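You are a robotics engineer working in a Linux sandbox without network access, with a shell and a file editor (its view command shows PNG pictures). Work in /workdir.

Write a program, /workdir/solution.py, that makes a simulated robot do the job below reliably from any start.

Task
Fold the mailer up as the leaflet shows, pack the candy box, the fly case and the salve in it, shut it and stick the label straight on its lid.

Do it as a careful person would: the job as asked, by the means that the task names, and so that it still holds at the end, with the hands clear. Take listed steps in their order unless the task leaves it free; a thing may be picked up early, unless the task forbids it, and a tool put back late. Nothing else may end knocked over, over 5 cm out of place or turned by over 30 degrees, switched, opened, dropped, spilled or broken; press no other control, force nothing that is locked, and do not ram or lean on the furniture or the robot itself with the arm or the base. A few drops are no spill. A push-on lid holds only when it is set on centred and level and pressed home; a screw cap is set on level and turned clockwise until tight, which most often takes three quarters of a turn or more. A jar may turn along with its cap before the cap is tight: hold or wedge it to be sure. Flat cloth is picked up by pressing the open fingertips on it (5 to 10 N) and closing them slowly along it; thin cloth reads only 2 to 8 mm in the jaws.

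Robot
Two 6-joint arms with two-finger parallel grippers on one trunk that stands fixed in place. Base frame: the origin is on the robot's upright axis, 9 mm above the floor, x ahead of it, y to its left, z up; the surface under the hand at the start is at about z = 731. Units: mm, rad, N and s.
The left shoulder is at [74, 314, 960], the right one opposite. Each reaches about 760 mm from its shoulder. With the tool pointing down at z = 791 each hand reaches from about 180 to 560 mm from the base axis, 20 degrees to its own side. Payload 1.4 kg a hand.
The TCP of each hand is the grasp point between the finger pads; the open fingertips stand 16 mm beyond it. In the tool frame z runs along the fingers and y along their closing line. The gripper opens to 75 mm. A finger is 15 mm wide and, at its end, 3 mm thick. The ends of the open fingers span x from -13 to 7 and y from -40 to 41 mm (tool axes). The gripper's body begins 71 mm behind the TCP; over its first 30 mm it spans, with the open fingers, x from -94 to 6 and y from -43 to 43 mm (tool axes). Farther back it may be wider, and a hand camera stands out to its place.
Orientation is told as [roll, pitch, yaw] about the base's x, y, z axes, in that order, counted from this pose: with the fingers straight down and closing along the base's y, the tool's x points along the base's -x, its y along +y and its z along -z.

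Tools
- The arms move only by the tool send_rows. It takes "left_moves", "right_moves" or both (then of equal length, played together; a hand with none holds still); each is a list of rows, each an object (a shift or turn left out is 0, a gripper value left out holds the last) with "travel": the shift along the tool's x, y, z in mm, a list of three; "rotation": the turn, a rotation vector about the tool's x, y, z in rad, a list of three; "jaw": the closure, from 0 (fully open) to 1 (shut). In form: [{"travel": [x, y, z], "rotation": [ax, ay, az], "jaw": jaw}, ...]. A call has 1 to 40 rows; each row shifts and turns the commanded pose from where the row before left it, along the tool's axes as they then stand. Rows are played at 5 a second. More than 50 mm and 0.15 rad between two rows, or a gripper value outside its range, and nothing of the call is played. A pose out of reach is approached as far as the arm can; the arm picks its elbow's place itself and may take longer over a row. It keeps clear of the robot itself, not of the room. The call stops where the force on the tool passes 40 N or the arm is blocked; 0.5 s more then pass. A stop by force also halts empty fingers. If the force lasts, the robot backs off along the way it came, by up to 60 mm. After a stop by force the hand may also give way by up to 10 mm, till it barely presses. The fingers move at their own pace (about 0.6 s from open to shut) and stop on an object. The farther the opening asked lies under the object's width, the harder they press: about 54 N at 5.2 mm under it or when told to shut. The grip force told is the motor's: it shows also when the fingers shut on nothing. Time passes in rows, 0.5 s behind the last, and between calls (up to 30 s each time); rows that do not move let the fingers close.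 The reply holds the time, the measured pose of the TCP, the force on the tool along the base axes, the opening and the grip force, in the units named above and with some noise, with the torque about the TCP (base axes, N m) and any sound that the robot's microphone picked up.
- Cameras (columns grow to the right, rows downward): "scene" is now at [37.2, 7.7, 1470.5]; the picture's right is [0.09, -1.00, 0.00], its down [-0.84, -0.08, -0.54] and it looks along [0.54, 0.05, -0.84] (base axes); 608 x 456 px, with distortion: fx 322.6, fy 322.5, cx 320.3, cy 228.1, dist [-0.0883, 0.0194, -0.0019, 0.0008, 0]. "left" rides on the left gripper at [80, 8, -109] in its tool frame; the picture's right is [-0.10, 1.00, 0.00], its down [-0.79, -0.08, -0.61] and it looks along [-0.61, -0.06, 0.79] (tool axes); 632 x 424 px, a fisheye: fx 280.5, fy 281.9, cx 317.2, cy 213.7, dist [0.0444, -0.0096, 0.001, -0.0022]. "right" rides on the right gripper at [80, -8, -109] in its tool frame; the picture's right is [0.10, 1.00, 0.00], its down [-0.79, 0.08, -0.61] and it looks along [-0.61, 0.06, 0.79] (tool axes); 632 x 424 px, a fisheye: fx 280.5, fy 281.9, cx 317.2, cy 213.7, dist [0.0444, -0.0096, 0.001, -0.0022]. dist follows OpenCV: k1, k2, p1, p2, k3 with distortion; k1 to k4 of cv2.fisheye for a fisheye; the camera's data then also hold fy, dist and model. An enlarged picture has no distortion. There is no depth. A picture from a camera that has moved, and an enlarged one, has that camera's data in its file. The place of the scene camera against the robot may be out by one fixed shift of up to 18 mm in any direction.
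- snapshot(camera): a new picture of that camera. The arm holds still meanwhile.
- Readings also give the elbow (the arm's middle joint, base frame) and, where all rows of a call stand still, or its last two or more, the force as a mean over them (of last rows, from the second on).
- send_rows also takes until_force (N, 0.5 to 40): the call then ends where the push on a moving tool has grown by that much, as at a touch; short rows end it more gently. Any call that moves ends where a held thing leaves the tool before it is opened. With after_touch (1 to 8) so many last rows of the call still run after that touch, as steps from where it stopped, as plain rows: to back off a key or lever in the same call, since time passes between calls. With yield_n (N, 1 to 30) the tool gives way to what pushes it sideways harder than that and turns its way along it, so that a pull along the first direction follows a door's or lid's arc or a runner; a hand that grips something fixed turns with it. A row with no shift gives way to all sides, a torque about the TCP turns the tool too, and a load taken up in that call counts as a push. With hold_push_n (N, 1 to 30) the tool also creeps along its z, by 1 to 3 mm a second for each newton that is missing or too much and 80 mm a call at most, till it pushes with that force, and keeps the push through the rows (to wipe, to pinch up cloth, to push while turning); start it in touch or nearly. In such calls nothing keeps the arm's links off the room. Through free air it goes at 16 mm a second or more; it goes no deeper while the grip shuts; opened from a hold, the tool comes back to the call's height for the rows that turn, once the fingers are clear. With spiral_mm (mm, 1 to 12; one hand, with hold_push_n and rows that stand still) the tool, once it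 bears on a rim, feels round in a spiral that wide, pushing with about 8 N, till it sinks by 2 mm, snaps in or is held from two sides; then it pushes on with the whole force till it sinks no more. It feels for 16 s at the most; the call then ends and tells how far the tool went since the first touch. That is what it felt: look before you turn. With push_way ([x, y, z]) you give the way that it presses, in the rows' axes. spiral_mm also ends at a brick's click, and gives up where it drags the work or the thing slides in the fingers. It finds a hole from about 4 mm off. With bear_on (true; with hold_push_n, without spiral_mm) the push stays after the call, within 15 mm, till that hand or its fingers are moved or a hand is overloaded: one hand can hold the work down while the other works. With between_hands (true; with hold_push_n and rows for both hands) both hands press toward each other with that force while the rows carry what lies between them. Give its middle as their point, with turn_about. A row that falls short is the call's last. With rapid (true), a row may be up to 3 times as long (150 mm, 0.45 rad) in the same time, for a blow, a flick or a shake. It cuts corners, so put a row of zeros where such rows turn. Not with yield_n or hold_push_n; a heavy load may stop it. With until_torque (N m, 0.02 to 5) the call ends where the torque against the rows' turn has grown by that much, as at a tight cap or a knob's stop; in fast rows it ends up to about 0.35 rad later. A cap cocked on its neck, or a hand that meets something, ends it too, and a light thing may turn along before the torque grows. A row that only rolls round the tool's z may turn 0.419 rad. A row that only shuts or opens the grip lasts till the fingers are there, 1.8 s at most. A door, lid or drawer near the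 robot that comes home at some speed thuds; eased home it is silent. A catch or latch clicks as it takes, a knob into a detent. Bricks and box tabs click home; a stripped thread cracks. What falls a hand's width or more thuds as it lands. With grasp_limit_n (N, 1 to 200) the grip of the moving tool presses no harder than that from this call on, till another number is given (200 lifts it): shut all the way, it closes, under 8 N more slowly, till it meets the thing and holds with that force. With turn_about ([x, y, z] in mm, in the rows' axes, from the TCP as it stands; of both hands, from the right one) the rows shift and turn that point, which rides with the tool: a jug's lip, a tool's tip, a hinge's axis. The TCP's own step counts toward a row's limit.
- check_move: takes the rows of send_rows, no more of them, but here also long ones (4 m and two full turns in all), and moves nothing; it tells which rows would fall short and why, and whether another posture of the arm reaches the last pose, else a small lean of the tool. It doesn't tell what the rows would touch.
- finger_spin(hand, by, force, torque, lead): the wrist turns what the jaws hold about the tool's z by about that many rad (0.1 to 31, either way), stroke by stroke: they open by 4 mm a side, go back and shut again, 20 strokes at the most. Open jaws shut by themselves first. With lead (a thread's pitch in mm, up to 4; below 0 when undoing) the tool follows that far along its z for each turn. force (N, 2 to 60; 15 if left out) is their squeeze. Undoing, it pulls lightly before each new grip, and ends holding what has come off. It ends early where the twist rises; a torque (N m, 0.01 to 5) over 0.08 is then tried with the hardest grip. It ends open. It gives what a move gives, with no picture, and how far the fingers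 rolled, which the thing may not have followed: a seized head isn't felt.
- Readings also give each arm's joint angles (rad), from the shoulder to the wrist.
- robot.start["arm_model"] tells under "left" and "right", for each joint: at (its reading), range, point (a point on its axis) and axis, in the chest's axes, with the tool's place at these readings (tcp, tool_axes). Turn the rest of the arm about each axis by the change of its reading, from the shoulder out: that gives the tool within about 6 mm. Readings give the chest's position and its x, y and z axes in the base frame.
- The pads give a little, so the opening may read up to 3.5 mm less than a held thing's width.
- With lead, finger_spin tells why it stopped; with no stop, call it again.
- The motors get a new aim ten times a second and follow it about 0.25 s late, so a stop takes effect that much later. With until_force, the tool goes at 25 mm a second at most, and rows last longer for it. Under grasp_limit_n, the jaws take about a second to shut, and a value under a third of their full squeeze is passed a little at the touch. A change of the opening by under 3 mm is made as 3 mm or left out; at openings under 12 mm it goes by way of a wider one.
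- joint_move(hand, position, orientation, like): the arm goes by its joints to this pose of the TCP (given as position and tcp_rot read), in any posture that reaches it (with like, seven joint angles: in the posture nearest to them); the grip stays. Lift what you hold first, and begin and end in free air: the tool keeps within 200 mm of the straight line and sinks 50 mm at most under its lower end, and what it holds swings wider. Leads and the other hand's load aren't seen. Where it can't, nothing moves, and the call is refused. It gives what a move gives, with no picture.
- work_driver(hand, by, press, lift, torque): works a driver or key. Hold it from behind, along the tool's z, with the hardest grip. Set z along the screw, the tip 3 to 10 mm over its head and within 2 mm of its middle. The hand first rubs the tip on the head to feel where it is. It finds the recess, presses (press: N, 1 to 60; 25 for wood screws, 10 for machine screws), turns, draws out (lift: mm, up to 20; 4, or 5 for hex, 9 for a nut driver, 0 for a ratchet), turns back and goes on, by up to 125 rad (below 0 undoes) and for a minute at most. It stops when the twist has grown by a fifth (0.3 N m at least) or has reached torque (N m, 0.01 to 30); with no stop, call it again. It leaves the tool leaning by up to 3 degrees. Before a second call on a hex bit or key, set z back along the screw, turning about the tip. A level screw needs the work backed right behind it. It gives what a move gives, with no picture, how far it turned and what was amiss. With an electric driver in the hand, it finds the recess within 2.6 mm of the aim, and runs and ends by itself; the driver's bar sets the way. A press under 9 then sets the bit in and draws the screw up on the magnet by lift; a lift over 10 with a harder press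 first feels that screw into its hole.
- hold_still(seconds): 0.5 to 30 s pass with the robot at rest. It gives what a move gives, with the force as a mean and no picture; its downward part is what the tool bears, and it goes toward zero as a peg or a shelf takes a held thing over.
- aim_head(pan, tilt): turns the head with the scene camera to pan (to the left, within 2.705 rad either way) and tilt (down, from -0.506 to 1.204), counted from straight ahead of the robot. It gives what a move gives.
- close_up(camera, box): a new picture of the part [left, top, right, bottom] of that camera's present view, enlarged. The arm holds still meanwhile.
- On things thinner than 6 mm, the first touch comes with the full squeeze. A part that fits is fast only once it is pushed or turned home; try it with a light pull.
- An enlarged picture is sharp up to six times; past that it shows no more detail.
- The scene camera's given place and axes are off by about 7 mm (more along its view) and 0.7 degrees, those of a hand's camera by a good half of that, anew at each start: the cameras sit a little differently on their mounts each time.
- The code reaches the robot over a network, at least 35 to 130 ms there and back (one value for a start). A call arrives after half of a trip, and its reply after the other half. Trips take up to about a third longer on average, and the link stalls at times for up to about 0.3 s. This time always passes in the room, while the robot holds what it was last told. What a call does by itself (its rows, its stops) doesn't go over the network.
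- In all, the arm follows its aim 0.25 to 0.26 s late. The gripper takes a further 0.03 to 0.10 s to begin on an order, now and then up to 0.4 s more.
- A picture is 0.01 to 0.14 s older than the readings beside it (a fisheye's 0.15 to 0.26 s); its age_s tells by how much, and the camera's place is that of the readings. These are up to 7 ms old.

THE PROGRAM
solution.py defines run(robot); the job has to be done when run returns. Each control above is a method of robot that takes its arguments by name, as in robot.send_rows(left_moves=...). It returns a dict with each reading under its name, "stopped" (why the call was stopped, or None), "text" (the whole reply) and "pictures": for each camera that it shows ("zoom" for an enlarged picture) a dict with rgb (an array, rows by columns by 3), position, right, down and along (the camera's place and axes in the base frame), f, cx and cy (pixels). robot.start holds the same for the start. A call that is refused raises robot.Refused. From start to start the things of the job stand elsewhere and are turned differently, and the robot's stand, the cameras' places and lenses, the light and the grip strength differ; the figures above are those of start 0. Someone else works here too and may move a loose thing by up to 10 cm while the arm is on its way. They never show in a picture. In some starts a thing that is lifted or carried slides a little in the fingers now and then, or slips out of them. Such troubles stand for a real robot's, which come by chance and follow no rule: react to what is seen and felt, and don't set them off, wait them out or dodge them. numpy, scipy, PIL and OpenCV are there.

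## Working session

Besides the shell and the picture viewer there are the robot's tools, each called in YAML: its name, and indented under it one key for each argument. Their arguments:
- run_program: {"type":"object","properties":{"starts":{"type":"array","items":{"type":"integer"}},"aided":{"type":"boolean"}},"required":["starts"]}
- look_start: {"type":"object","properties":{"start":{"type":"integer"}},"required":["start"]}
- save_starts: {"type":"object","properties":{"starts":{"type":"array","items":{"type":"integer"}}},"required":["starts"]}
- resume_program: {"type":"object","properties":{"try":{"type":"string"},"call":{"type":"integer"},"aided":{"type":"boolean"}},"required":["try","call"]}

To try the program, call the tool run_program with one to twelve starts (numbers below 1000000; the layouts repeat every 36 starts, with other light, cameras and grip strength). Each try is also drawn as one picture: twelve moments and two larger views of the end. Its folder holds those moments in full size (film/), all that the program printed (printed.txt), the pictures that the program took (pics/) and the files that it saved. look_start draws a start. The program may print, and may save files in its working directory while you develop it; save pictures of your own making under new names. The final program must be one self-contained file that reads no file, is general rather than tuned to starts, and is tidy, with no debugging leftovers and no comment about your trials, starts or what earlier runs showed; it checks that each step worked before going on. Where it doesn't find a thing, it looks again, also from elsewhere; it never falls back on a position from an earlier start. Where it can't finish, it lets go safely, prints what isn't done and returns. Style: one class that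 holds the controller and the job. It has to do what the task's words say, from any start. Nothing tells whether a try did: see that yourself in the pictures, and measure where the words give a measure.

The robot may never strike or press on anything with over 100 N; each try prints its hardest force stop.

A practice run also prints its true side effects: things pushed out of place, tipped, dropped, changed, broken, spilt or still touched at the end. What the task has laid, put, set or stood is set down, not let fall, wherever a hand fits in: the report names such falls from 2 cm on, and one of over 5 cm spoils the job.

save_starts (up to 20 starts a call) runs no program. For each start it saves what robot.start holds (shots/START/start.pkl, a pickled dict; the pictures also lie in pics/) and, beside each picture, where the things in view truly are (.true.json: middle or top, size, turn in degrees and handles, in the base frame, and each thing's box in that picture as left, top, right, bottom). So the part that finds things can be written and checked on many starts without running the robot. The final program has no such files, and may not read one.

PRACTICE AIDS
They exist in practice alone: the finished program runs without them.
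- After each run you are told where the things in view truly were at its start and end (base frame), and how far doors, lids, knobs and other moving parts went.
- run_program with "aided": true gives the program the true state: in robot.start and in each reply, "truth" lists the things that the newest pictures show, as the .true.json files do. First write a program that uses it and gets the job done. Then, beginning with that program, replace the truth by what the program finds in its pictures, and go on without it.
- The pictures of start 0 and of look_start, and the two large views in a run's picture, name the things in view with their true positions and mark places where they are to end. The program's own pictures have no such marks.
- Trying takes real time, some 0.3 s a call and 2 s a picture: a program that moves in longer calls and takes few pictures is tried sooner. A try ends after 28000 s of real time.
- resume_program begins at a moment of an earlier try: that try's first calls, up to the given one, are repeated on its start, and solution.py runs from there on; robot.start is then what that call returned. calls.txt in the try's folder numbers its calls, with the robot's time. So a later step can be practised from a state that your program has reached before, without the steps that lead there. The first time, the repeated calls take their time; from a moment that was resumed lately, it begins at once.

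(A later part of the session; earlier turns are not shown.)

```bash
cd /workdir && cat c3.py; ls -d tries/094* 2>/dev/null || ls | head -100
```

```text
    # Folding the body

    def achieve(self, panel, least, expected, step, *arguments, tries=5):
        """Repeat a step, with a fresh look after each go, until a panel stands at this angle at least."""
        while self.angle(panel) < least:
            if not tries:
                raise RuntimeError(f"the mailer's {panel} stays at {self.angle(panel):.0f} degrees")
            tries -= 1
            self.attempt(expected, step, *arguments)

    def attempt(self, expected, step, *arguments):
        """Do a step, clear the hands and see what has come of it; expected holds the folds that it is to change."""
        self.work = self.box
        try:
            step(*arguments)
        except RuntimeError:
            self.let_go()
        self.withdraw()
        self.anchor()
        self.survey(expected)

    def angle(self, panel):
        """A panel's fold; for an inner wall, the sum of the two folds above the outer wall."""
        return self.folds[panel] + (self.folds[panel.replace("inner", "top")] if "inner" in panel else 0)

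    def on_inner(self, hand, r, off=0.0):
        outer = self.folds[hand + " outer"]
        return rolled(outer, outer + self.angle(hand + " inner"), r, off)

    def raise_inner(self, hand):
        """Lift a side's flat inner wall by rubbing up along its edge, then fold it over so that it stays upright."""
        hinge, length = 151.3, 62.2
        if self.folds["back"] > 50:
            self.hold(OTHER[hand])
        else:
            self.press(OTHER[hand], 0, 0, (60, 40, 5))
        self.go(hand, (-25, 220, 120), speed=220, jaw=0)
        if self.angle(hand + " inner") < 20:
            edge, angles = hinge + length, [10, 22, 36, 50]
            self.go(hand, [(-25, edge + 5, 25), (-25, edge + 4.5, 6)], tip=FLAT_END, speed=80)
            self.go(hand, (-25, edge + 3.5, -0.5), tip=FLAT_END, speed=20, push=(0, 0, -1))
            self.go(hand, (-25, edge, -0.5), tip=FLAT_END, speed=6, push=(0, -7, 0))
            self.go(hand, [(-25, *polar(hinge, a, length, 2)) for a in angles], np.outer(angles, (0, -0.2, 0)), FLAT_END, 50,
                    [(0, *np.subtract(polar(0, a, -6.5, -min(2.5, a / 6)), (0, 1.5))) for a in angles], rest=8)
            self.go(hand, [(-25, *polar(hinge, 50, length + d, 2)) for d in (0, 20)], (0, -10, 0), FLAT_END, 60)
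        angles = steps(70, 130)
        path = [(hinge + length + 8, 25), (hinge + length + 5, 5)]
        path += [(y, max(z - 16, 5)) for y, z in (polar(hinge, a, length, 3) for a in (20, 35, 50, 65))]
        path += [polar(hinge, a, length - 13, 3) for a in angles]
        push = [(0, 0, 0)] * 3 + [(0, -1.25, 0)] * 3 + [2.5 * turn([1, 0, 0], a)[:, 2] for a in angles]
        self.go(hand, [(-10, y, z) for y, z in path], (0, 0, 24), FLAT_END, 70, push, rest=17)
        self.go(hand, (-25, 190, 100), (0, 0, 24))

    def crease_wall(self, end):
        """Pin the front (-1) or back (1) wall and tip the base up by the raised inner wall, to start that crease."""
        grip = self.on_inner("left", 34) + (-17, -2, 0)
        pin, leans, most = ((80, 40, 5), (-8, -15, -22, -29), 55) if end < 0 else ((90, 40, 10), (50, 43, 36, 29), 48)

        def place(a):
            return put(across(51.5 * end, -a), grip)

        def tilt(a):
            return 0, 0, first - end * a

        def ease(ahead):
            poses = self.pose("left", grip, (0, 0, ahead)), self.pose("left", place(most) + (25 * end, 0, 0), (0, 0, ahead - end * most))
            return min(20, *(self.room("left", pose) for pose in poses))
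        first = max(leans, key=ease)
        self.note('first', first, round(ease(first)))
        self.press("right", 72 * end, 0, pin)
        self.come("left", [grip + (-10, 20, 90), grip], tilt(0), jaw=55)
        self.go("left", grip, tilt(0), jaw=0, rest=3)
        self.sweep("left", place, steps(0, most, 8), tilt, 4, 60, 15)
        self.go("left", place(0.45 * most), tilt(0.45 * most), speed=60)
        self.go("right", [(72 * end, 0, 4), (55 * end, 10, 70)], pin, speed=60)
        self.go("left", [grip + 10 * UP, grip], [tilt(8), tilt(0)], speed=60)
        self.go("left", grip, tilt(0), jaw=50, rest=1)

    def bend_front(self):
        """Fold the front wall far over, so that it springs back to upright."""
        def wall(a):
            (x1, z1), (x2, z2), t = polar(51.5, a, 57.5, 8), polar(51.5, a, 44, 5), np.clip((a - 55) / 25, 0, 1)
            return (1 - t) * np.array([-x1, 62, max(z1 - 12, 9)]) + t * np.array([-x2, 62, z2])

        def way(a):
            return turn([0, 1, 0], max(a, 55))[:, 2]
        tilt = (90, 25, 15)
        self.press("left", 28, 0, (25, 25, 8))
        self.come("right", [(-115, 90, 100), (-120, 62, 30), (-118, 62, 9)], tilt)
        self.bend("right", wall, steps(20, 80), lambda a: tilt, way=way)
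        self.bend("right", wall, steps(80, 152), lambda a: tilt, 5, 12, way)
        self.wait(8)
        self.go("right", [wall(a) for a in steps(150, 60)] + [(-95, 62, 100)], tilt)

    @staticmethod
    def behind_lid(a, x=228, y=55):
        return put(across(51.5, a), (x, y, -np.interp(a, [20, 120], [22, 6])))

    @staticmethod
    def lid_tilt(a):
        return 0, 45, np.interp(a, [20, 60, 140], [32, 28, 0])

    def reach_behind_lid(self, hand):
        a = max(self.folds["back"] - 10, 15)
        place, tilt = self.behind_lid(a), self.lid_tilt(a)
        steep = 0, np.interp(a, [15, 28], [25, 45]), tilt[2]
        way = [(min(place[0], 60), 170, place[2] + 70), place + (0, 45, 40), place + (0, 45, 0), place]
        self.come(hand, way, [tilt, steep, steep, tilt])
        return a

    def leave_lid(self, hand, a, down_to):
        self.sweep(hand, self.behind_lid, steps(a, down_to), self.lid_tilt, speed=110)
        self.go(hand, self.behind_lid(down_to) + (0, 110, 30), self.lid_tilt(down_to))

    def lift_back(self):
        """Fold the back wall up, with the lid for a lever; first level the base, which the lid's weight may have tipped."""
        self.come("left", [(22, 25, 110), (28, 0, 30), (24, 3, 10)], (25, 25, 8))
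        self.pin("left", 0, 20, (5, 8, 26))
        self.bend("right", self.behind_lid, steps(self.reach_behind_lid("right"), 81), self.lid_tilt, 1.5, 4)
        self.wait(3)
        self.leave_lid("right", 81, 36)

    def bend_back(self):
        """Fold the back wall far over; the last of it by a push on the wall itself, which spares the lid's crease."""
        grip, tilt, xs = self.on_inner("left", 34) + (-15, 0, 0), (0, 30, 5), np.array([190, 160, 130, 112, 100])
        self.come("left", [grip + (-25, 25, 90), grip], (0, 15, 20), jaw=50)
        self.go("left", grip, (0, 15, 20), jaw=0, rest=3)
        self.bend("right", self.behind_lid, steps(self.reach_behind_lid("right"), 136), self.lid_tilt, 1.5, 3)
        self.go("right", [self.behind_lid(134, x, 50) for x in xs], tilt, speed=50, push=np.outer(-320 / (xs - 51.5), UP))
        self.bend("right", lambda a: self.behind_lid(a, 100, 50), [142, 150], lambda a: tilt, 7, 12, lambda a: (-0.3, 0, -1))
        self.wait(8)
        self.go("right", [self.behind_lid(134, x, 50) for x in (100, 130, 170, 228)], tilt, speed=80)
        self.leave_lid("right", 134, 78)
        self.go("left", grip, (0, 15, 20), jaw=50, rest=1)

    def fold_ear(self, hand, end):
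        """Sweep the front (-1) or back (1) ear in, and far enough beyond for it to stay."""
        def arc(e):
            c, s = np.cos(np.radians(e)), np.sin(np.radians(e))
            return np.array([end * (53 - 37 * s + 5 * c), 90 + 37 * c + 10 * s, np.interp(e, [20, 70], [11, 20])])

        def tilt(e):
            if end > 0:
                return 120, np.interp(e, [0, 90], [35, 25]), np.interp(e, [0, 90], [27, 22])
            swung = np.interp(e, [50, 120], [1, 0]) if self.locked else 0
            return 90 + 38 * swung, 32 - 5 * swung, np.interp(e, [50, 110], [20, 3])
        wall = "back" if end > 0 else "front"
        ear, sag = self.folds[f"{hand} {wall} ear"], max(0.5 * (84 - self.folds[wall]), 0)
        self.hold(OTHER[hand])
        if end > 0 and ear < -20:
            # An ear that points backward hides behind the wing, and is first fetched out from the side.
            behind = np.array([69 + sag - 46 * np.sin(np.radians(ear)), arc(ear)[1] + 2, 30])
            self.come(hand, behind + [(-10, 80, 80), (0, 35, 30), (0, 0, 0)], FETCH_TILT)
            self.bend(hand, lambda e: arc(e) + 19 * UP, steps(ear, 28), lambda e: FETCH_TILT, 1, 4)
            self.go(hand, (40, 170, 100), FETCH_TILT)
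            ear = -8
        out = max(-0.8 * ear, 0) + sag
        way_in = [(20, 170, 120), (72 + out, 160, 75), (82 + out, 128, 11)] if end > 0 else [(-95 - out, 160, 110), (-75 - out, 128, 11)]
        self.come(hand, way_in, np.add(tilt(0), (0, 0, 0.6 * out * (end > 0))))
        self.bend(hand, arc, [0, 20, 40, 60], tilt, 1, 5)
        self.bend(hand, arc, np.linspace(83, 152 if self.locked else 155 + 4 * end, 4), tilt, 1.5, 5)
        self.wait(4)
        self.go(hand, [(6, 75, 24), (-2, 110, 30), (0, 125, 75)] if end > 0 else [(-6, 75, 24), (0, 75, 80), (0, 135, 95)], tilt(150))

    def nudge_walls(self, hand):
        """Push the front and back walls upright again, as folding the ears leans them outward."""
        self.press(OTHER[hand], -14, 33, (0, 17, 22), 14)
        self.reach_behind_lid(hand)
        self.go(hand, [self.behind_lid(a, 236, 58) for a in (82, 93)], (0, 45, 24), speed=60, push=(-0.7, 0, 0), rest=3)
        self.leave_lid(hand, 93, 78)
        tilt = (90, 35, 20)
        self.go(hand, (-40, 160, 170), tilt)
        self.go(hand, [(-80, 80, 100), (-76, 72, 42)], tilt)
        self.go(hand, (-53, 72, 42), tilt, speed=40, push=(2, 0, 0), rest=3)
        self.go(hand, [(-72, 72, 42), (-80, 100, 130)], tilt)

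    def pull_side(self, hand):
        """Pull the outer wall upright by the inner one and hold it there, so that it stays half up."""
        grip, outer = self.on_inner(hand, 38), self.folds[hand + " outer"]
        self.hold(OTHER[hand], 12)
        self.come(hand, [grip + (-30, 25, 90), grip], (0, 15, 20), jaw=50)
        self.go(hand, grip, (0, 15, 20), jaw=0, rest=3)
        self.bend(hand, lambda a: rolled(a, min(75 + a / 3, 90), 38), steps(outer, 94, 20), lambda a: (0, max(15 - a / 3, 0), 22), 3, 5)
        self.wait(4)
        self.go(hand, rolled(55, 80, 38), (0, 10, 22))
        self.go(hand, rolled(55, 80, 38), (0, 10, 22), jaw=30)
        self.go(hand, rolled(55, 80, 80), (0, 15, 25))

    def roll_side(self, hand):
        """With the open jaws astride the side, roll its inner wall over the ears and squeeze the two walls together."""
        start = self.on_inner(hand, 40, 14)
        self.hold(OTHER[hand], 12)
        self.come(hand, [start + (0, 20, 55), start], (0, 15, 28), (0, -27, TIP), 54)
        for outer, inner, r, jaw, inward in ROLL:
            self.go(hand, rolled(outer, outer + inner, r, 4), (0, inward, 28), (0, -jaw / 2, TIP), 50, jaw=jaw)
        self.go(hand, (0, 89.5, 18), (0, 0, 28), speed=30, jaw=0, rest=12)
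        self.go(hand, [(0, 85, 20), (0, 80, 45), (0, 90, 80), (0, 150, 110)], (0, 5, 28), speed=60, jaw=75)

    def crease_top(self, hand):
        """Push the arched side upright by its ridge and press the ridge flat, which starts its second crease."""
        def ridge(outer, r=63):
            return np.array([0, *polar(93.3, outer + 4, r)]) - 1.5 * UP
        outer = self.folds[hand + " outer"]
        self.hold(OTHER[hand], 12)
        self.come(hand, [ridge(outer - 5, 140), ridge(outer, 75)], (90, 35, 20))
        self.settle(hand)
        self.go(hand, ridge(outer), (90, 35, 20), speed=30, push=(0, -1, -1.5))
        self.go(hand, [ridge(a) for a in np.linspace(outer, 90, 4)[1:]], [(90, inward, 20) for inward in (32, 26, 20)],
                speed=30, push=[(0, -2.5, -2), (0, -2.5, -3), (0, -3, -4)])
        self.go(hand, (0, 89, 60), (90, 15, 20), speed=30, push=(0, -2, -10))
        self.withdraw(OTHER[hand])
        self.go(hand, (0, 89, 60), (90, -5, 20), speed=30, push=(0, -2.5, -15), rest=35)
        self.go(hand, [(0, 89, 61), (0, 105, 75), (0, 150, 110)], (90, 5, 20), speed=50)

    def seat_tab(self, hand):
        """Roll the side shut again and stroke it down between the fingers, till its tab finds the slot."""
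        outer, tilt = self.folds[hand + " outer"], (0, 0, 28)
        self.hold(OTHER[hand], 8)
        self.come(hand, [(-10, *polar(93.3, outer + 8, 120, 14)), (0, *polar(93.3, outer, 56, 11))], (0, 30, 28), (0, 30, TIP), 60)
        self.go(hand, [(0, *polar(93.3, a, 47, 2)) for a in steps(outer, 92)], (0, 30, 28), (0, 30, TIP), 50, (0, -2, 0))
        for z, jaw, inward in ((47, 50, 12), (35, 46, 5), (25, 36, 0), (22, 22, 0)):
            self.go(hand, (0, 92, z), (0, inward, 28), (0, jaw / 2, TIP), 40, jaw=jaw)
        self.go(hand, (0, 90, 32), tilt, speed=30, jaw=14, rest=2)
        for _ in range(3):
            self.go(hand, (0, 90, 40), tilt, speed=30, jaw=14)
            self.go(hand, (0, 90, 40), tilt, jaw=10, rest=3)
            self.go(hand, (0, 90, 14), tilt, speed=20, push=(0, 0, -3), rest=3)
            self.go(hand, (0, 90, 14), tilt, jaw=16, rest=3)
            self.go(hand, (0, 90, 40), tilt, speed=30)
            self.go(hand, (0, 90, 40), tilt, jaw=0, rest=5, grasp_limit_n=3)
            for force in (4, 8, 12, 16):
                if not self.clicks and self.tip(hand)[2] > 28:
                    self.go(hand, (0, 90, self.tip(hand)[2] - 4), tilt, speed=30, push=(0, 0, -force), rest=2)
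            self.go(hand, (0, 90, self.tip(hand)[2]), tilt, speed=30, push=(0, 0, -1), rest=1)
            self.go(hand, (0, 90, self.tip(hand)[2]), tilt, jaw=15, rest=2, grasp_limit_n=200)
            if self.clicks:
                break
        self.go(hand, (0, 88, 30), tilt, jaw=70, rest=3)
        self.go(hand, [(0, 88, 80), (0, 120, 110)], tilt)

    def press_top(self, hand, most):
        """Press a rolled side home from above."""
        self.come(hand, [(0, 120, 120), (0, 89, 72)], (90, 0, 20))
        self.settle(hand)
        for force in (2, *steps(2, most, 6)):
            self.go(hand, (0, 89, 60), (90, 0, 20), speed=30, push=(0, 0, -force), rest=2)
        self.go(hand, [(0, 89, 65), (0, 89, 90)], (90, 0, 20))

    def fold_side(self, hand):
        outer, top, inner = (f"{hand} {wall}" for wall in ("outer", "top", "inner"))
        self.achieve(inner, 50, {inner: 68}, self.raise_inner, hand)
        for end, ear in ((1, hand + " back ear"), (-1, hand + " front ear")):
            self.achieve(ear, 75, {ear: 90}, self.fold_ear, hand, end)
        if self.locked:
            self.place_box(FOR_RIGHT)
        else:
            self.attempt({}, self.nudge_walls, hand)
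        self.achieve(outer, 35, {outer: 52, inner: 25}, self.pull_side, hand)
        self.clicks = 0
        self.achieve(inner, 68, {outer: 52, top: 32, inner: 74}, self.roll_side, hand)
        for count, force in enumerate((14, 22, 22, 25, 25, 25)):
            if self.folds[outer] < 80:
                if min(self.folds["front"], self.folds["back"]) < 84:
                    self.attempt({}, self.nudge_walls, hand)
                self.attempt({outer: 52, top: 50, inner: 68}, self.crease_top, hand)
            if self.folds[outer] < 80 or count > 1:
                self.clicks = 0
                self.attempt({outer: 90, top: 85, inner: 94}, self.seat_tab, hand)
            if self.folds[outer] > 80:
                self.attempt({outer: 90, top: 87, inner: 92}, self.press_top, hand, force)
                if self.clicks and self.folds[outer] > 80:
                    shut = ["front", "back", outer, top, inner, hand + " back ear", hand + " front ear"]
                    self.folds.update(dict.fromkeys(shut, 89.5))
                    self.locked.update(shut)
                    return
        raise RuntimeError(f"the tab of the mailer's {hand} side does not click")

    def fold_walls(self):
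        self.achieve("left inner", 50, {"left inner": 68}, self.raise_inner, "left")
        self.achieve("front", 15, {"front": 25}, self.crease_wall, -1)
        self.achieve("back", 13, {"back": 20}, self.crease_wall, 1)
        front, back = ({wall: 87, f"left {wall} ear": -10, f"right {wall} ear": -10} for wall in ("front", "back"))
        self.achieve("front", 60, front, self.bend_front)
        self.achieve("back", 30, {"back": 39}, self.lift_back)
        self.achieve("front", 82, front, self.bend_front)
        self.achieve("back", 83, back, self.bend_back)
a.png
all.py
an1.py
an2.py
an3.py
an4.py
an5.py
b.png
base.py
c1.py
c2.py
c3.py
c4.py
cal_all.pkl
card.py
ctl.py
data29.pkl
dev.py
dry.py
e.py
e1.py
ev.py
geo.py
hc.py
job.py
last.sh
lay.pkl
lg.sh
m0.png
m1.png
m2.png
mk.py
mkdata.py
mont.py
o1.txt
o2.txt
off.py
old
pics
rect.py
runs
sh.py
shots
solution.py
start0
steps.sh
sub.py
summ.py
t.py
t2.py
things.py
top.py
tr.py
track.py
tt.py
vis.py
```

```bash
cd /workdir && ls runs | tail -14; ls runs/094_start58 | head -50; cat lg.sh steps.sh
```

```text
093_start54
093_start56
094_start36
094_start38
094_start42
094_start47
094_start49
094_start51
094_start58
094_start60
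094_start62
094_start64
094_start84
094_start92
039_look.state
071_look.state
093_slide.state
105_slide.state
117_slide.state
129_slide.state
139_slide.state
154_slide.state
169_slide.state
183_slide.state
calls.txt
film
film.png
pics
printed.txt
solution.py
trace.txt
v_039_look.pkl
v_039_look.png
v_071_look.pkl
v_071_look.png
v_093_slide.pkl
v_093_slide.png
v_105_slide.pkl
v_105_slide.png
v_117_slide.pkl
v_117_slide.png
v_129_slide.pkl
v_129_slide.png
v_139_slide.pkl
v_139_slide.png
v_154_slide.pkl
v_154_slide.png
v_169_slide.pkl
v_169_slide.png
v_183_slide.pkl
v_183_slide.png
#!/bin/bash
# lg.sh run start [from call] [to call]: compact log
grep -v -e '^ *$' -e 'stops so far' runs/$1_start$2/printed.txt | sed -e 's/ | err \(-\?[0-2]\),\(-\?[0-2]\),-\?[01]\.[0-9]//' -e 's/ [0-9]*s / /' -e 's/hand out of reach, approached as far as the arm can: row [0-9]* //' -e 's/  ! \([0-9]*\) heard: /!\1 /' | awk -v a=${3:-0} -v b=${4:-99999} '/^\[/{n=substr($1,2)+0} n>=a&&n<=b' | cut -c1-170
#!/bin/bash
# steps.sh run: repeated steps, stops and the end of each try
for d in runs/$1_start*; do echo -n "${d#runs/$1_start}: "; python3 - $d <<'PY'
import sys,re,collections
t=open(sys.argv[1]+'/printed.txt').read(); s=re.findall(r'^\[\d+ (\S+)\] (\d+)s',t,re.M); c=collections.Counter(x[0] for x in s)
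print(s[-1][1]+'s' if s else '',*['%s*%d'%kv for kv in c.items() if kv[1]>1+(kv[0]=='look')+2*(kv[0]=='mid') or kv[0][:4] in('drag','turn')],
 *['STOP%s:%s'%(a,'force' if 'force' in b else 'slip' if 'left the' in b else b[:60]) for a,b in re.findall(r'STOP (\d+) \[.*\] (.*)',t)],*['%s@%s'%(b,a) for a,b in re.findall(r'! (\d+) heard: (?!click)(\w+)',t)],
 *re.findall(r'# label \[.*|Stopped.*|EXC.*|REFUSED.{60}',t))
PY
done
```

View /workdir/runs/094_start58/film.png

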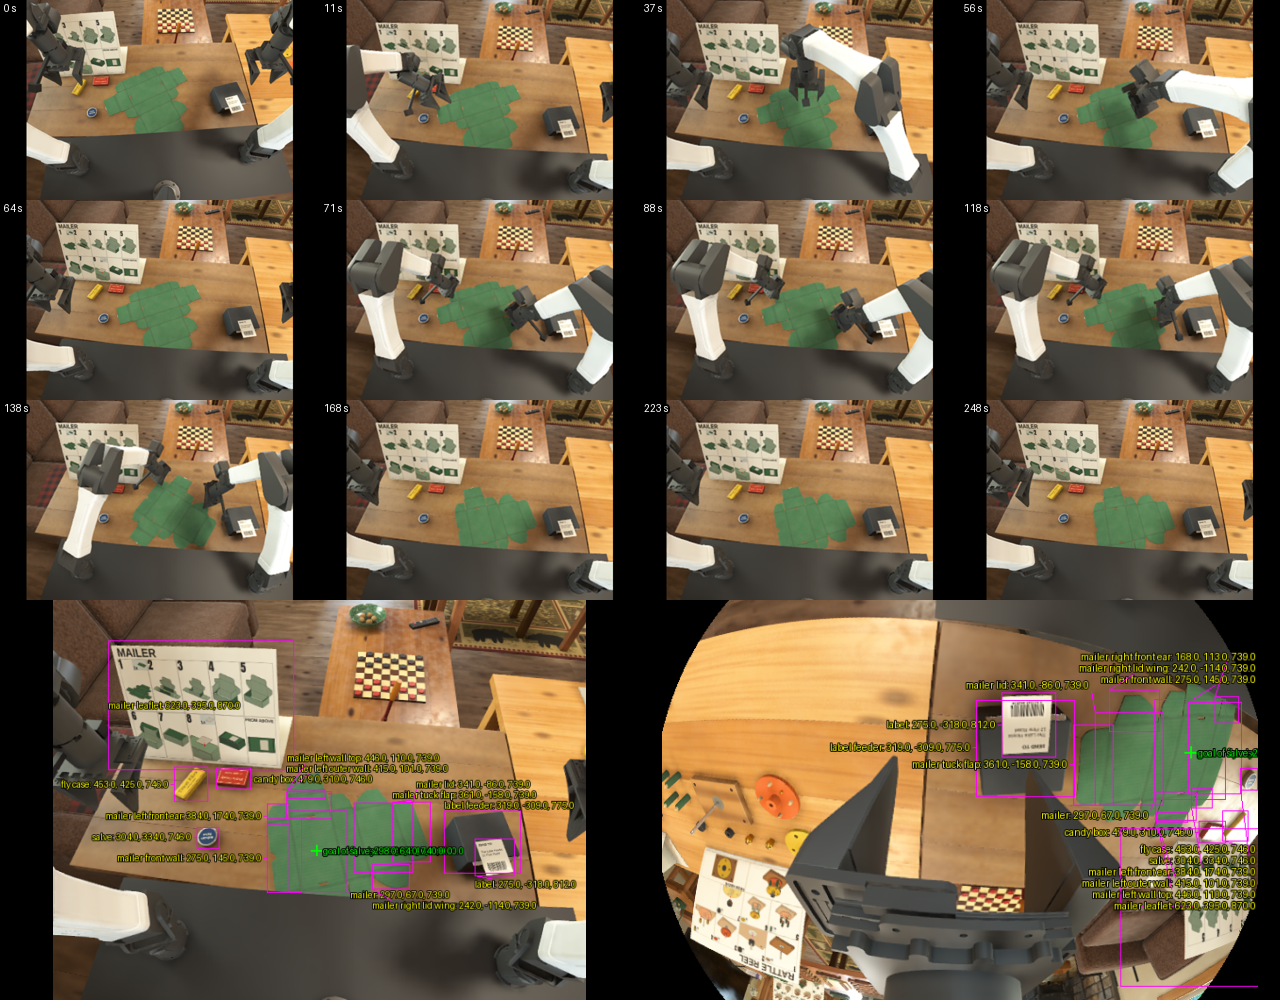

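```bash
cd /workdir && cat dev.py; cat off.py; cat all.py; awk '$1>=83 && $1<=118' runs/094_start58/trace.txt | cut -c1-220
```

```text
import pickle, time, base64, traceback, zlib, sys
from PIL import Image
np.set_printoptions(precision=1,suppress=True,linewidth=200)
SHORT={'mailer front wall':'F','mailer back wall':'B','mailer lid':'lid','mailer tuck flap':'tuck'}
for _a,_b in (('left','L'),('right','R')):
    SHORT.update({f'mailer {_a} front ear':_b+'fe',f'mailer {_a} back ear':_b+'be',f'mailer {_a} outer wall':_b+'o',f'mailer {_a} wall top':_b+'t',f'mailer {_a} inner wall':_b+'i',f'mailer {_a} lid wing':_b+'w'})
LONG={'F':'front','B':'back','lid':'lid','tuck':'tuck',**{a+k:b+' '+v for a,b in (('L','left'),('R','right')) for k,v in dict(fe='front ear',be='back ear',w='wing',o='outer',t='top',i='inner').items()}}
class Quit(Exception): pass
class Count:
    def __init__(s,robot,n): s.r=robot; s.n=n; s.start=s.last=robot.start; s.Refused=robot.Refused
    def __getattr__(s,k):
        def f(**kw):
            s.n+=1
            try: s.last=getattr(s.r,k)(**kw)
            except s.Refused as e: print('  REFUSED',s.n,k,str(e)[:200]); raise
            if s.last.get('stopped'): print('  STOP',s.n,[f.name+':%d'%f.lineno for f in traceback.extract_stack()[-6:-2]],s.last['stopped'][:120])
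            for l in s.last.get('text','').split('\n') if k in('send_rows','hold_still','joint_move') else ():
                if not l.startswith(('left_','right_','left joints','right joints','clock','chest','head','stopped','truth','stops so')): print('  !',s.n,l[:200])
            return s.last
        return f
class Dev(Packer):
    def note(s,*a): print('  #',*a)
    def save(s,name):
        d={k:v for k,v in s.__dict__.items() if k not in('robot','pic')}
        d['state']={k:v for k,v in s.state.items() if k!='pictures'}
        d['scene']={k:v for k,v in s.scene.items() if k not in('green',)}; d['scene']['rgb']=np.zeros((456,608,0),np.uint8); d['n']=s.robot.n
        pickle.dump(d,open('%03d_%s.state'%(s.robot.n,name),'wb'))
    def look(s,*a):
        s.pic=Packer.look(s,*a); s.truth={t['name']:t for t in s.robot.last.get('truth',[])}; return s.pic
    def keep(s,tag,**more):
        p={k:v for k,v in s.pic.items() if k not in('green','rgb')}; name='v_%03d_%s'%(s.robot.n,tag)
        Image.fromarray(s.pic['rgb']).save(name+'.png'); pickle.dump(dict(pic=p,truth=s.truth,**more),open(name+'.pkl','wb'))
    def tell(s,est=True):
        old=s.__dict__.setdefault('told',{}); out=[]; m=s.truth.get('mailer')
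        for k,v in SHORT.items():
            e=s.folds[LONG[v]]; t=s.truth[k]['now'] if k in s.truth else None
            if t is None:
                if est and abs(e-old.get(v+'e',0))>6: out.append('%s~%.0f'%(v,e)); old[v+'e']=e
            elif abs(t-old.get(v,0))>1.5 or (est and abs(e-t)>9): out.append('%s=%.0f'%(v,t)+est*('~%.0f'%e)); old[v]=t; old[v+'e']=e
        if m:
            T=frame([*m['centre'][:2],0],turn(UP,m['yaw']+90))
            if not hasattr(s,'W'): s.W=s.box@inv(T)
            D=inv(s.W@T)@s.box; out.append('| err %.0f,%.0f,%.1f'%(*D[:2,3],heading(D))+(' tilt%.0f'%m['tilt'])*(m['tilt']>1))
        return ' '.join(out)+est*(' at %.0f,%.0f,%.0f'%(*s.box[:2,3],heading(s.box)))
    def survey(s,expected):
        before=dict(box=s.box,folds=dict(s.folds),expected=expected,locked=set(s.locked)); tag=s.__dict__.pop('tag','look') if sys._getframe(1).f_code.co_name!='pack' else 'mid'
        try: Packer.survey(s,expected)
        finally:
            s.keep(tag,before=before,box=s.box,folds=s.folds); print('[%d %s] %.0fs'%(s.robot.n,tag,s.robot.last.get('clock',s.state['clock'])),s.tell())
        s.save(tag)
        if tag in STOP_AT: raise Quit(tag)
    def attempt(s,expected,step,*a):
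        s.tag=step.__name__+''.join('_'+str(x)[0] for x in a if not isinstance(x,np.ndarray)); Packer.attempt(s,expected,step,*a)
    def see(s,tag,r=130,at=(20,0,50)):
        s.look(put(s.box,at),r); s.keep(tag,box=s.box,work=s.work,tool=s.tool("right")); print('  <%d %s>'%(s.robot.n,tag),s.tell(False))
    def hand_view(s,h):
        s.pic=Packer.hand_view(s,h); s.keep('hand_'+h[0],tool=s.tool(h),feeder=s.feeder,box=s.box); return s.pic
    def cam(s,h,tag):
        Image.fromarray(s.robot.snapshot(camera=h)['pictures'][h]['rgb']).save('v_%03d_%s.png'%(s.robot.n,tag))
    def rep(s,h,tag='',off=(0,0,16)):
        m=np.array([1,SIDE[h],1]); f=lambda v:','.join('%.0f'%x for x in v*m); t=put(inv(s.work)@s.tool(h),off)
        return ' '.join([tag+h[0].upper(),f(t),'e',f(t-put(inv(s.work)@s.goal[h],off)),'F',f(np.array(s.state[h+'_wrist_force'])),'w%.1f'%s.state[h+'_gripper_width']])
    def play(s,plan,*a,**k):
        Packer.play(s,plan,*a,**k)
        f=sys._getframe()
        while f.f_code.co_name in('play','move','go','come','sweep','bend','press','hold'): f=f.f_back
        t={t['name']:t for t in s.state.get('truth',[])}; old=s.__dict__.setdefault('told2',{}); new={v:t[k]['now'] for k,v in SHORT.items() if k in t}
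        if 'mailer' in t: new.update(zip(('x','y','z','yaw','tilt'),(*t['mailer']['centre'],t['mailer']['yaw']+90,t['mailer']['tilt'])))
        new={k:v for k,v in new.items() if abs(v-old.get(k,0))>1.4}; old.update(new)
        open('trace.txt','a').write('%d %s:%d %s | %s\n'%(s.robot.n,f.f_code.co_name,f.f_lineno-f.f_code.co_firstlineno,'  '.join(s.rep(h) for h in plan),' '.join('%s=%.0f'%kv for kv in new.items())))
STOP_AT=()
def run(robot):
    if STATE:
        j=Dev(Count(robot,0)) if 'arm_model' in robot.start else Dev.__new__(Dev)
        j.__dict__.update(min((pickle.loads(zlib.decompress(base64.b64decode(x))) for x in STATE),key=lambda d:abs(d['state']['clock']-robot.start['clock'])+np.abs(np.subtract(d['state']['left_position'],robot.start['left_position'])).sum())); j.robot=Count(robot,j.n)
    else: j=Dev(Count(robot,0))
    try: exp(j)
    except Exception as e: print('EXC',repr(e),[(f.name,f.lineno) for f in traceback.extract_tb(e.__traceback__)][1:])
    print(' '*3000)
def exp(j): j.do_job()
import os,pickle,glob,sys,itertools,time
FILES='base card vis track things c1 c2 c3 c4'.split()
def source(): return ''.join(open(f+'.py').read()+('' if f[0]=='c' and f!='card' else '\n\n') for f in FILES)
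exec(compile(source(),'SRC','exec'))
np.set_printoptions(precision=1,suppress=True,linewidth=200)
from scipy.spatial import cKDTree
LONG={'F':'front','B':'back','lid':'lid','tuck':'tuck',**{a+k:b+' '+v for a,b in (('L','left'),('R','right')) for k,v in dict(fe='front ear',be='back ear',w='wing',o='outer',t='top',i='inner').items()}}
SH={v:k for k,v in LONG.items()}
LAY=pickle.load(open('lay.pkl','rb'))
START=pickle.load(open('shots/0/start.pkl','rb'))
class Rb:
    start=START; Refused=KeyError
    def __getattr__(s,k): return lambda **kw: START
class Dry(Packer):
    "records per step: worst reach miss, arm-arm gap, obstacle gap, balls in box frame"
    def __init__(s,x=440,y=0,a=0,lay=None,z=741):
        Packer.__init__(s,Rb()); s.log={}; s.lay=lay; s.begin('init'); s.move(PARK); s.adrift=False
        if lay is not None:
            l=LAY[lay]; t=l['T']['label']; s.leaflet=l['leaf']; s.table=l['E']; s.feeder=frame(t['centre'],turn(UP,t['yaw']+90)); z=l['box'][2,3]
        s.box=s.work=frame([x,y,z],turn(UP,a)); s.log={}
    def begin(s,n): s.cur=s.log.setdefault(n,dict(miss=0,gap=99,obs=99,balls=[],rows=0))
    def note(s,*a):
        if a[0]=='drag': print(a[1][0],a[2].round(),a[3],end='')
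        if a[0]=='home by joints': print('<J',list(s.log)[-1],a[1][0],a[2].round(1).tolist(),end='>')
        if a[0]=='label by': s.lab='%s%d:%.0f'%(a[1][0],*a[2:])
    def find(s,n):
        t=LAY[s.lay]['T'][n]; return s.__dict__.setdefault('moved',{}).get(n,frame(t['centre'],turn(UP,t['yaw']+90*(n=='label'))))
    def drag(s,n,thing,taken):
        Packer.drag(s,n,thing,taken); s.moved[n]=frame(put(s.goal['left'],END)-60*UP,thing[:3,:3])
    def look(s,*a): return None
    def hand_view(s,h): return 1
    def patch_near(s,pic,n,p,*a): return s.find(n) if pic else frame(p)
    def pack(s,n,t): s.w=GOODS[n][0]; Packer.pack(s,n,t)
    def opening(s,h): return s.__dict__.get('w',1)
    def place_box(s,room): Packer.place_box(s,room); s.where(room)
    def where(s,room): print('(%.0f,%.0f,%.0f|%.0f)'%(*s.box[:2,3],heading(s.box),s.drawbacks([s.box],room)[0]),end='')
    def aim(s,h): return (s.q[h],s.goal[h],s.push[h])
    def play(s,plan,jaw,rest=0,**k):
        c=s.cur; n=len(next(iter(plan.values()))); c['rows']+=n+3+rest
        B={h:arm_balls(s.arm[h],s.q[h]) for h in HANDS}
        f=sys._getframe()
        while f.f_code.co_name in('play','move','go','come','sweep','bend','press','hold'): f=f.f_back
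        for i in range(n-1,-1,-2):
            for h in plan:
                q,g,p=plan[h][i]; B[h]=b=arm_balls(s.arm[h],q); D=inv(g)@true_tool(s.arm[h],q,p)
                m=np.hypot(np.linalg.norm(D[:3,3]),57*np.linalg.norm(rotvec(D))); o=s.clearance(b)
                if m>c['miss']: c['miss']=m; c['miss@']=(h[0],f.f_lineno)
                if o<c['obs']: c['obs']=o; c['obs@']=(h[0],f.f_lineno)
                c['balls'].append(np.c_[put(inv(s.box),b[:,:3]),b[:,3]])
            g=ball_gap(*B.values())
            if g<c['gap']: c['gap']=g; c['gap@']=f.f_lineno
    def bend(s,hand,place,angles,tilt,*a,**k): s.sweep(hand,place,angles,tilt); s.cur['rows']+=3*len(angles)
    def settle(s,*a): pass
    def reaches(s,*a): return True
    def anchor(s): pass
    def tool(s,h): return s.goal[h]
    def attempt(s,e,step,*a):
        s.begin(step.__name__+''.join(str(x)[0] for x in a if not isinstance(x,np.ndarray))); Packer.attempt(s,e,step,*a); s.clicks=1
    def survey(s,e): s.folds.update(e)
    def wait(s,t): s.cur['rows']+=5*t
    def report(s,miss=3,gap=5,obs=5): return ' '.join(n+':'+','.join('%s%.0f'%(k[0],c[k]) for k,bad in (('miss',c['miss']>miss),('gap',c['gap']<gap),('obs',c['obs']<obs)) if bad) for n,c in s.log.items() if c['miss']>miss or c['gap']<gap or c['obs']<obs)
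exec(open('off.py').read())
for s in map(int,sys.argv[1:]):
    j=Dry(lay=s); j.box=LAY[s]['box']; print(s,end=' ')
    try:
        j.place_blank(); j.where(FOR_BLANK); j.fold_up(); j.pack_all(); j.shut()
    except RuntimeError as e: print(e,end=' ')
    print('',*[n for n in j.log if 'drag' in n],j.__dict__.get('lab'),j.report(5,5,5),'%.0fs'%sum(c['rows']/5 for c in j.log.values()))
83 rub:9 L 69,178,5 e -0,8,6 F 1,6,8 w0.0  R -64,124,5 e 1,-3,7 F 0,-3,10 w0.0 | 
84 rub:9 L 70,156,6 e 7,2,7 F 4,3,6 w0.0  R -67,135,6 e 4,-7,8 F 2,-4,8 w0.0 | y=63
85 rub:9 L 60,132,6 e 3,-8,7 F 3,3,4 w0.0  R -73,152,5 e 4,-6,7 F 1,-4,9 w0.0 | x=406 y=48
87 rub:9 L 59,127,5 e 8,2,7 F 3,4,5 w0.0  R -73,154,6 e 10,-18,7 F 2,-4,9 w0.0 | y=46
88 rub:9 L 59,123,6 e 8,-2,8 F 4,4,4 w0.0  R -73,153,6 e 10,-19,8 F 1,-5,9 w0.0 | 
89 rub:12 L 51,125,60 e 0,-0,1 F 0,-1,-3 w0.0  R -68,151,67 e 14,-21,8 F 0,-1,-4 w0.0 | 
90 withdraw:4 L -122,364,251 e -0,-1,2 F -1,-2,-3 w0.0  R -114,422,240 e 8,-12,-9 F -2,-2,-2 w0.0 | 
94 rub:5 L 68,162,10 e -1,2,-3 F -0,0,1 w0.0  R -70,136,11 e -3,1,-1 F 2,2,4 w0.0 | 
95 rub:6 L 64,161,4 e -5,1,5 F -3,1,9 w0.0  R -72,138,4 e -5,3,6 F -2,4,19 w0.0 | 
96 rub:9 L 70,163,6 e 2,5,7 F 3,6,9 w0.0  R -71,137,5 e -3,-1,6 F 0,-2,10 w0.0 | 
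97 rub:9 L 68,159,6 e 5,7,7 F 4,5,7 w0.0  R -71,137,5 e 1,-8,7 F 0,-4,8 w0.0 | 
98 rub:9 L 61,144,6 e 2,-1,7 F 4,4,5 w0.0  R -71,142,7 e 5,-9,9 F 3,-4,8 w0.0 | x=402 y=39
99 rub:9 L 57,136,6 e 3,-2,7 F 4,3,4 w0.0  R -73,144,6 e 7,-15,7 F 2,-3,9 w0.0 | 
100 rub:9 L 54,131,6 e -1,-8,7 F 3,2,4 w0.0  R -74,144,5 e 5,-14,7 F 1,-3,8 w0.0 | 
101 rub:12 L 54,138,60 e 0,-1,2 F 1,-1,-2 w0.0  R -60,138,73 e 19,-20,14 F -1,-0,-4 w0.0 | 
102 withdraw:4 L -118,378,248 e 0,-1,-1 F -1,-1,-2 w0.0  R -111,413,240 e 8,-8,-9 F -4,-2,-4 w0.0 | 
106 rub:5 L 66,160,13 e -2,3,0 F 1,0,3 w0.0  R -69,139,12 e -1,0,-0 F 1,0,3 w0.0 | 
107 rub:6 L 62,160,4 e -6,4,6 F -4,2,12 w0.0  R -73,141,4 e -5,2,5 F -4,6,23 w0.0 | 
108 rub:9 L 68,161,6 e 1,6,7 F 3,6,12 w0.0  R -72,140,5 e -2,-1,6 F 0,-1,12 w0.0 | 
109 rub:9 L 67,158,6 e 4,7,8 F 5,5,7 w0.0  R -71,140,5 e 1,-6,7 F 2,-2,9 w0.0 | 
110 rub:9 L 58,148,5 e -1,1,7 F 2,5,6 w0.0  R -76,145,4 e -1,-5,6 F -0,-3,8 w0.0 | y=35
111 rub:9 L 60,143,6 e 5,0,8 F 6,4,6 w0.0  R -75,144,5 e 4,-10,7 F -0,-3,11 w0.0 | 
112 rub:9 L 54,136,6 e -2,-6,8 F 4,3,5 w0.0  R -75,145,5 e 4,-10,6 F 1,-2,10 w0.0 | 
113 rub:12 L 55,141,60 e -0,-2,2 F 3,-0,-2 w0.0  R -67,141,65 e 12,-14,7 F 1,0,-1 w0.0 | 
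114 withdraw:4 L -116,382,250 e 1,-1,1 F 0,-1,-2 w0.0  R -111,413,241 e 6,-4,-8 F -2,-3,-2 w0.0 | 
118 rub:5 L 64,157,9 e -3,2,-3 F 0,0,1 w0.0  R -71,143,11 e -2,2,-2 F 1,0,2 w0.0 | 
```

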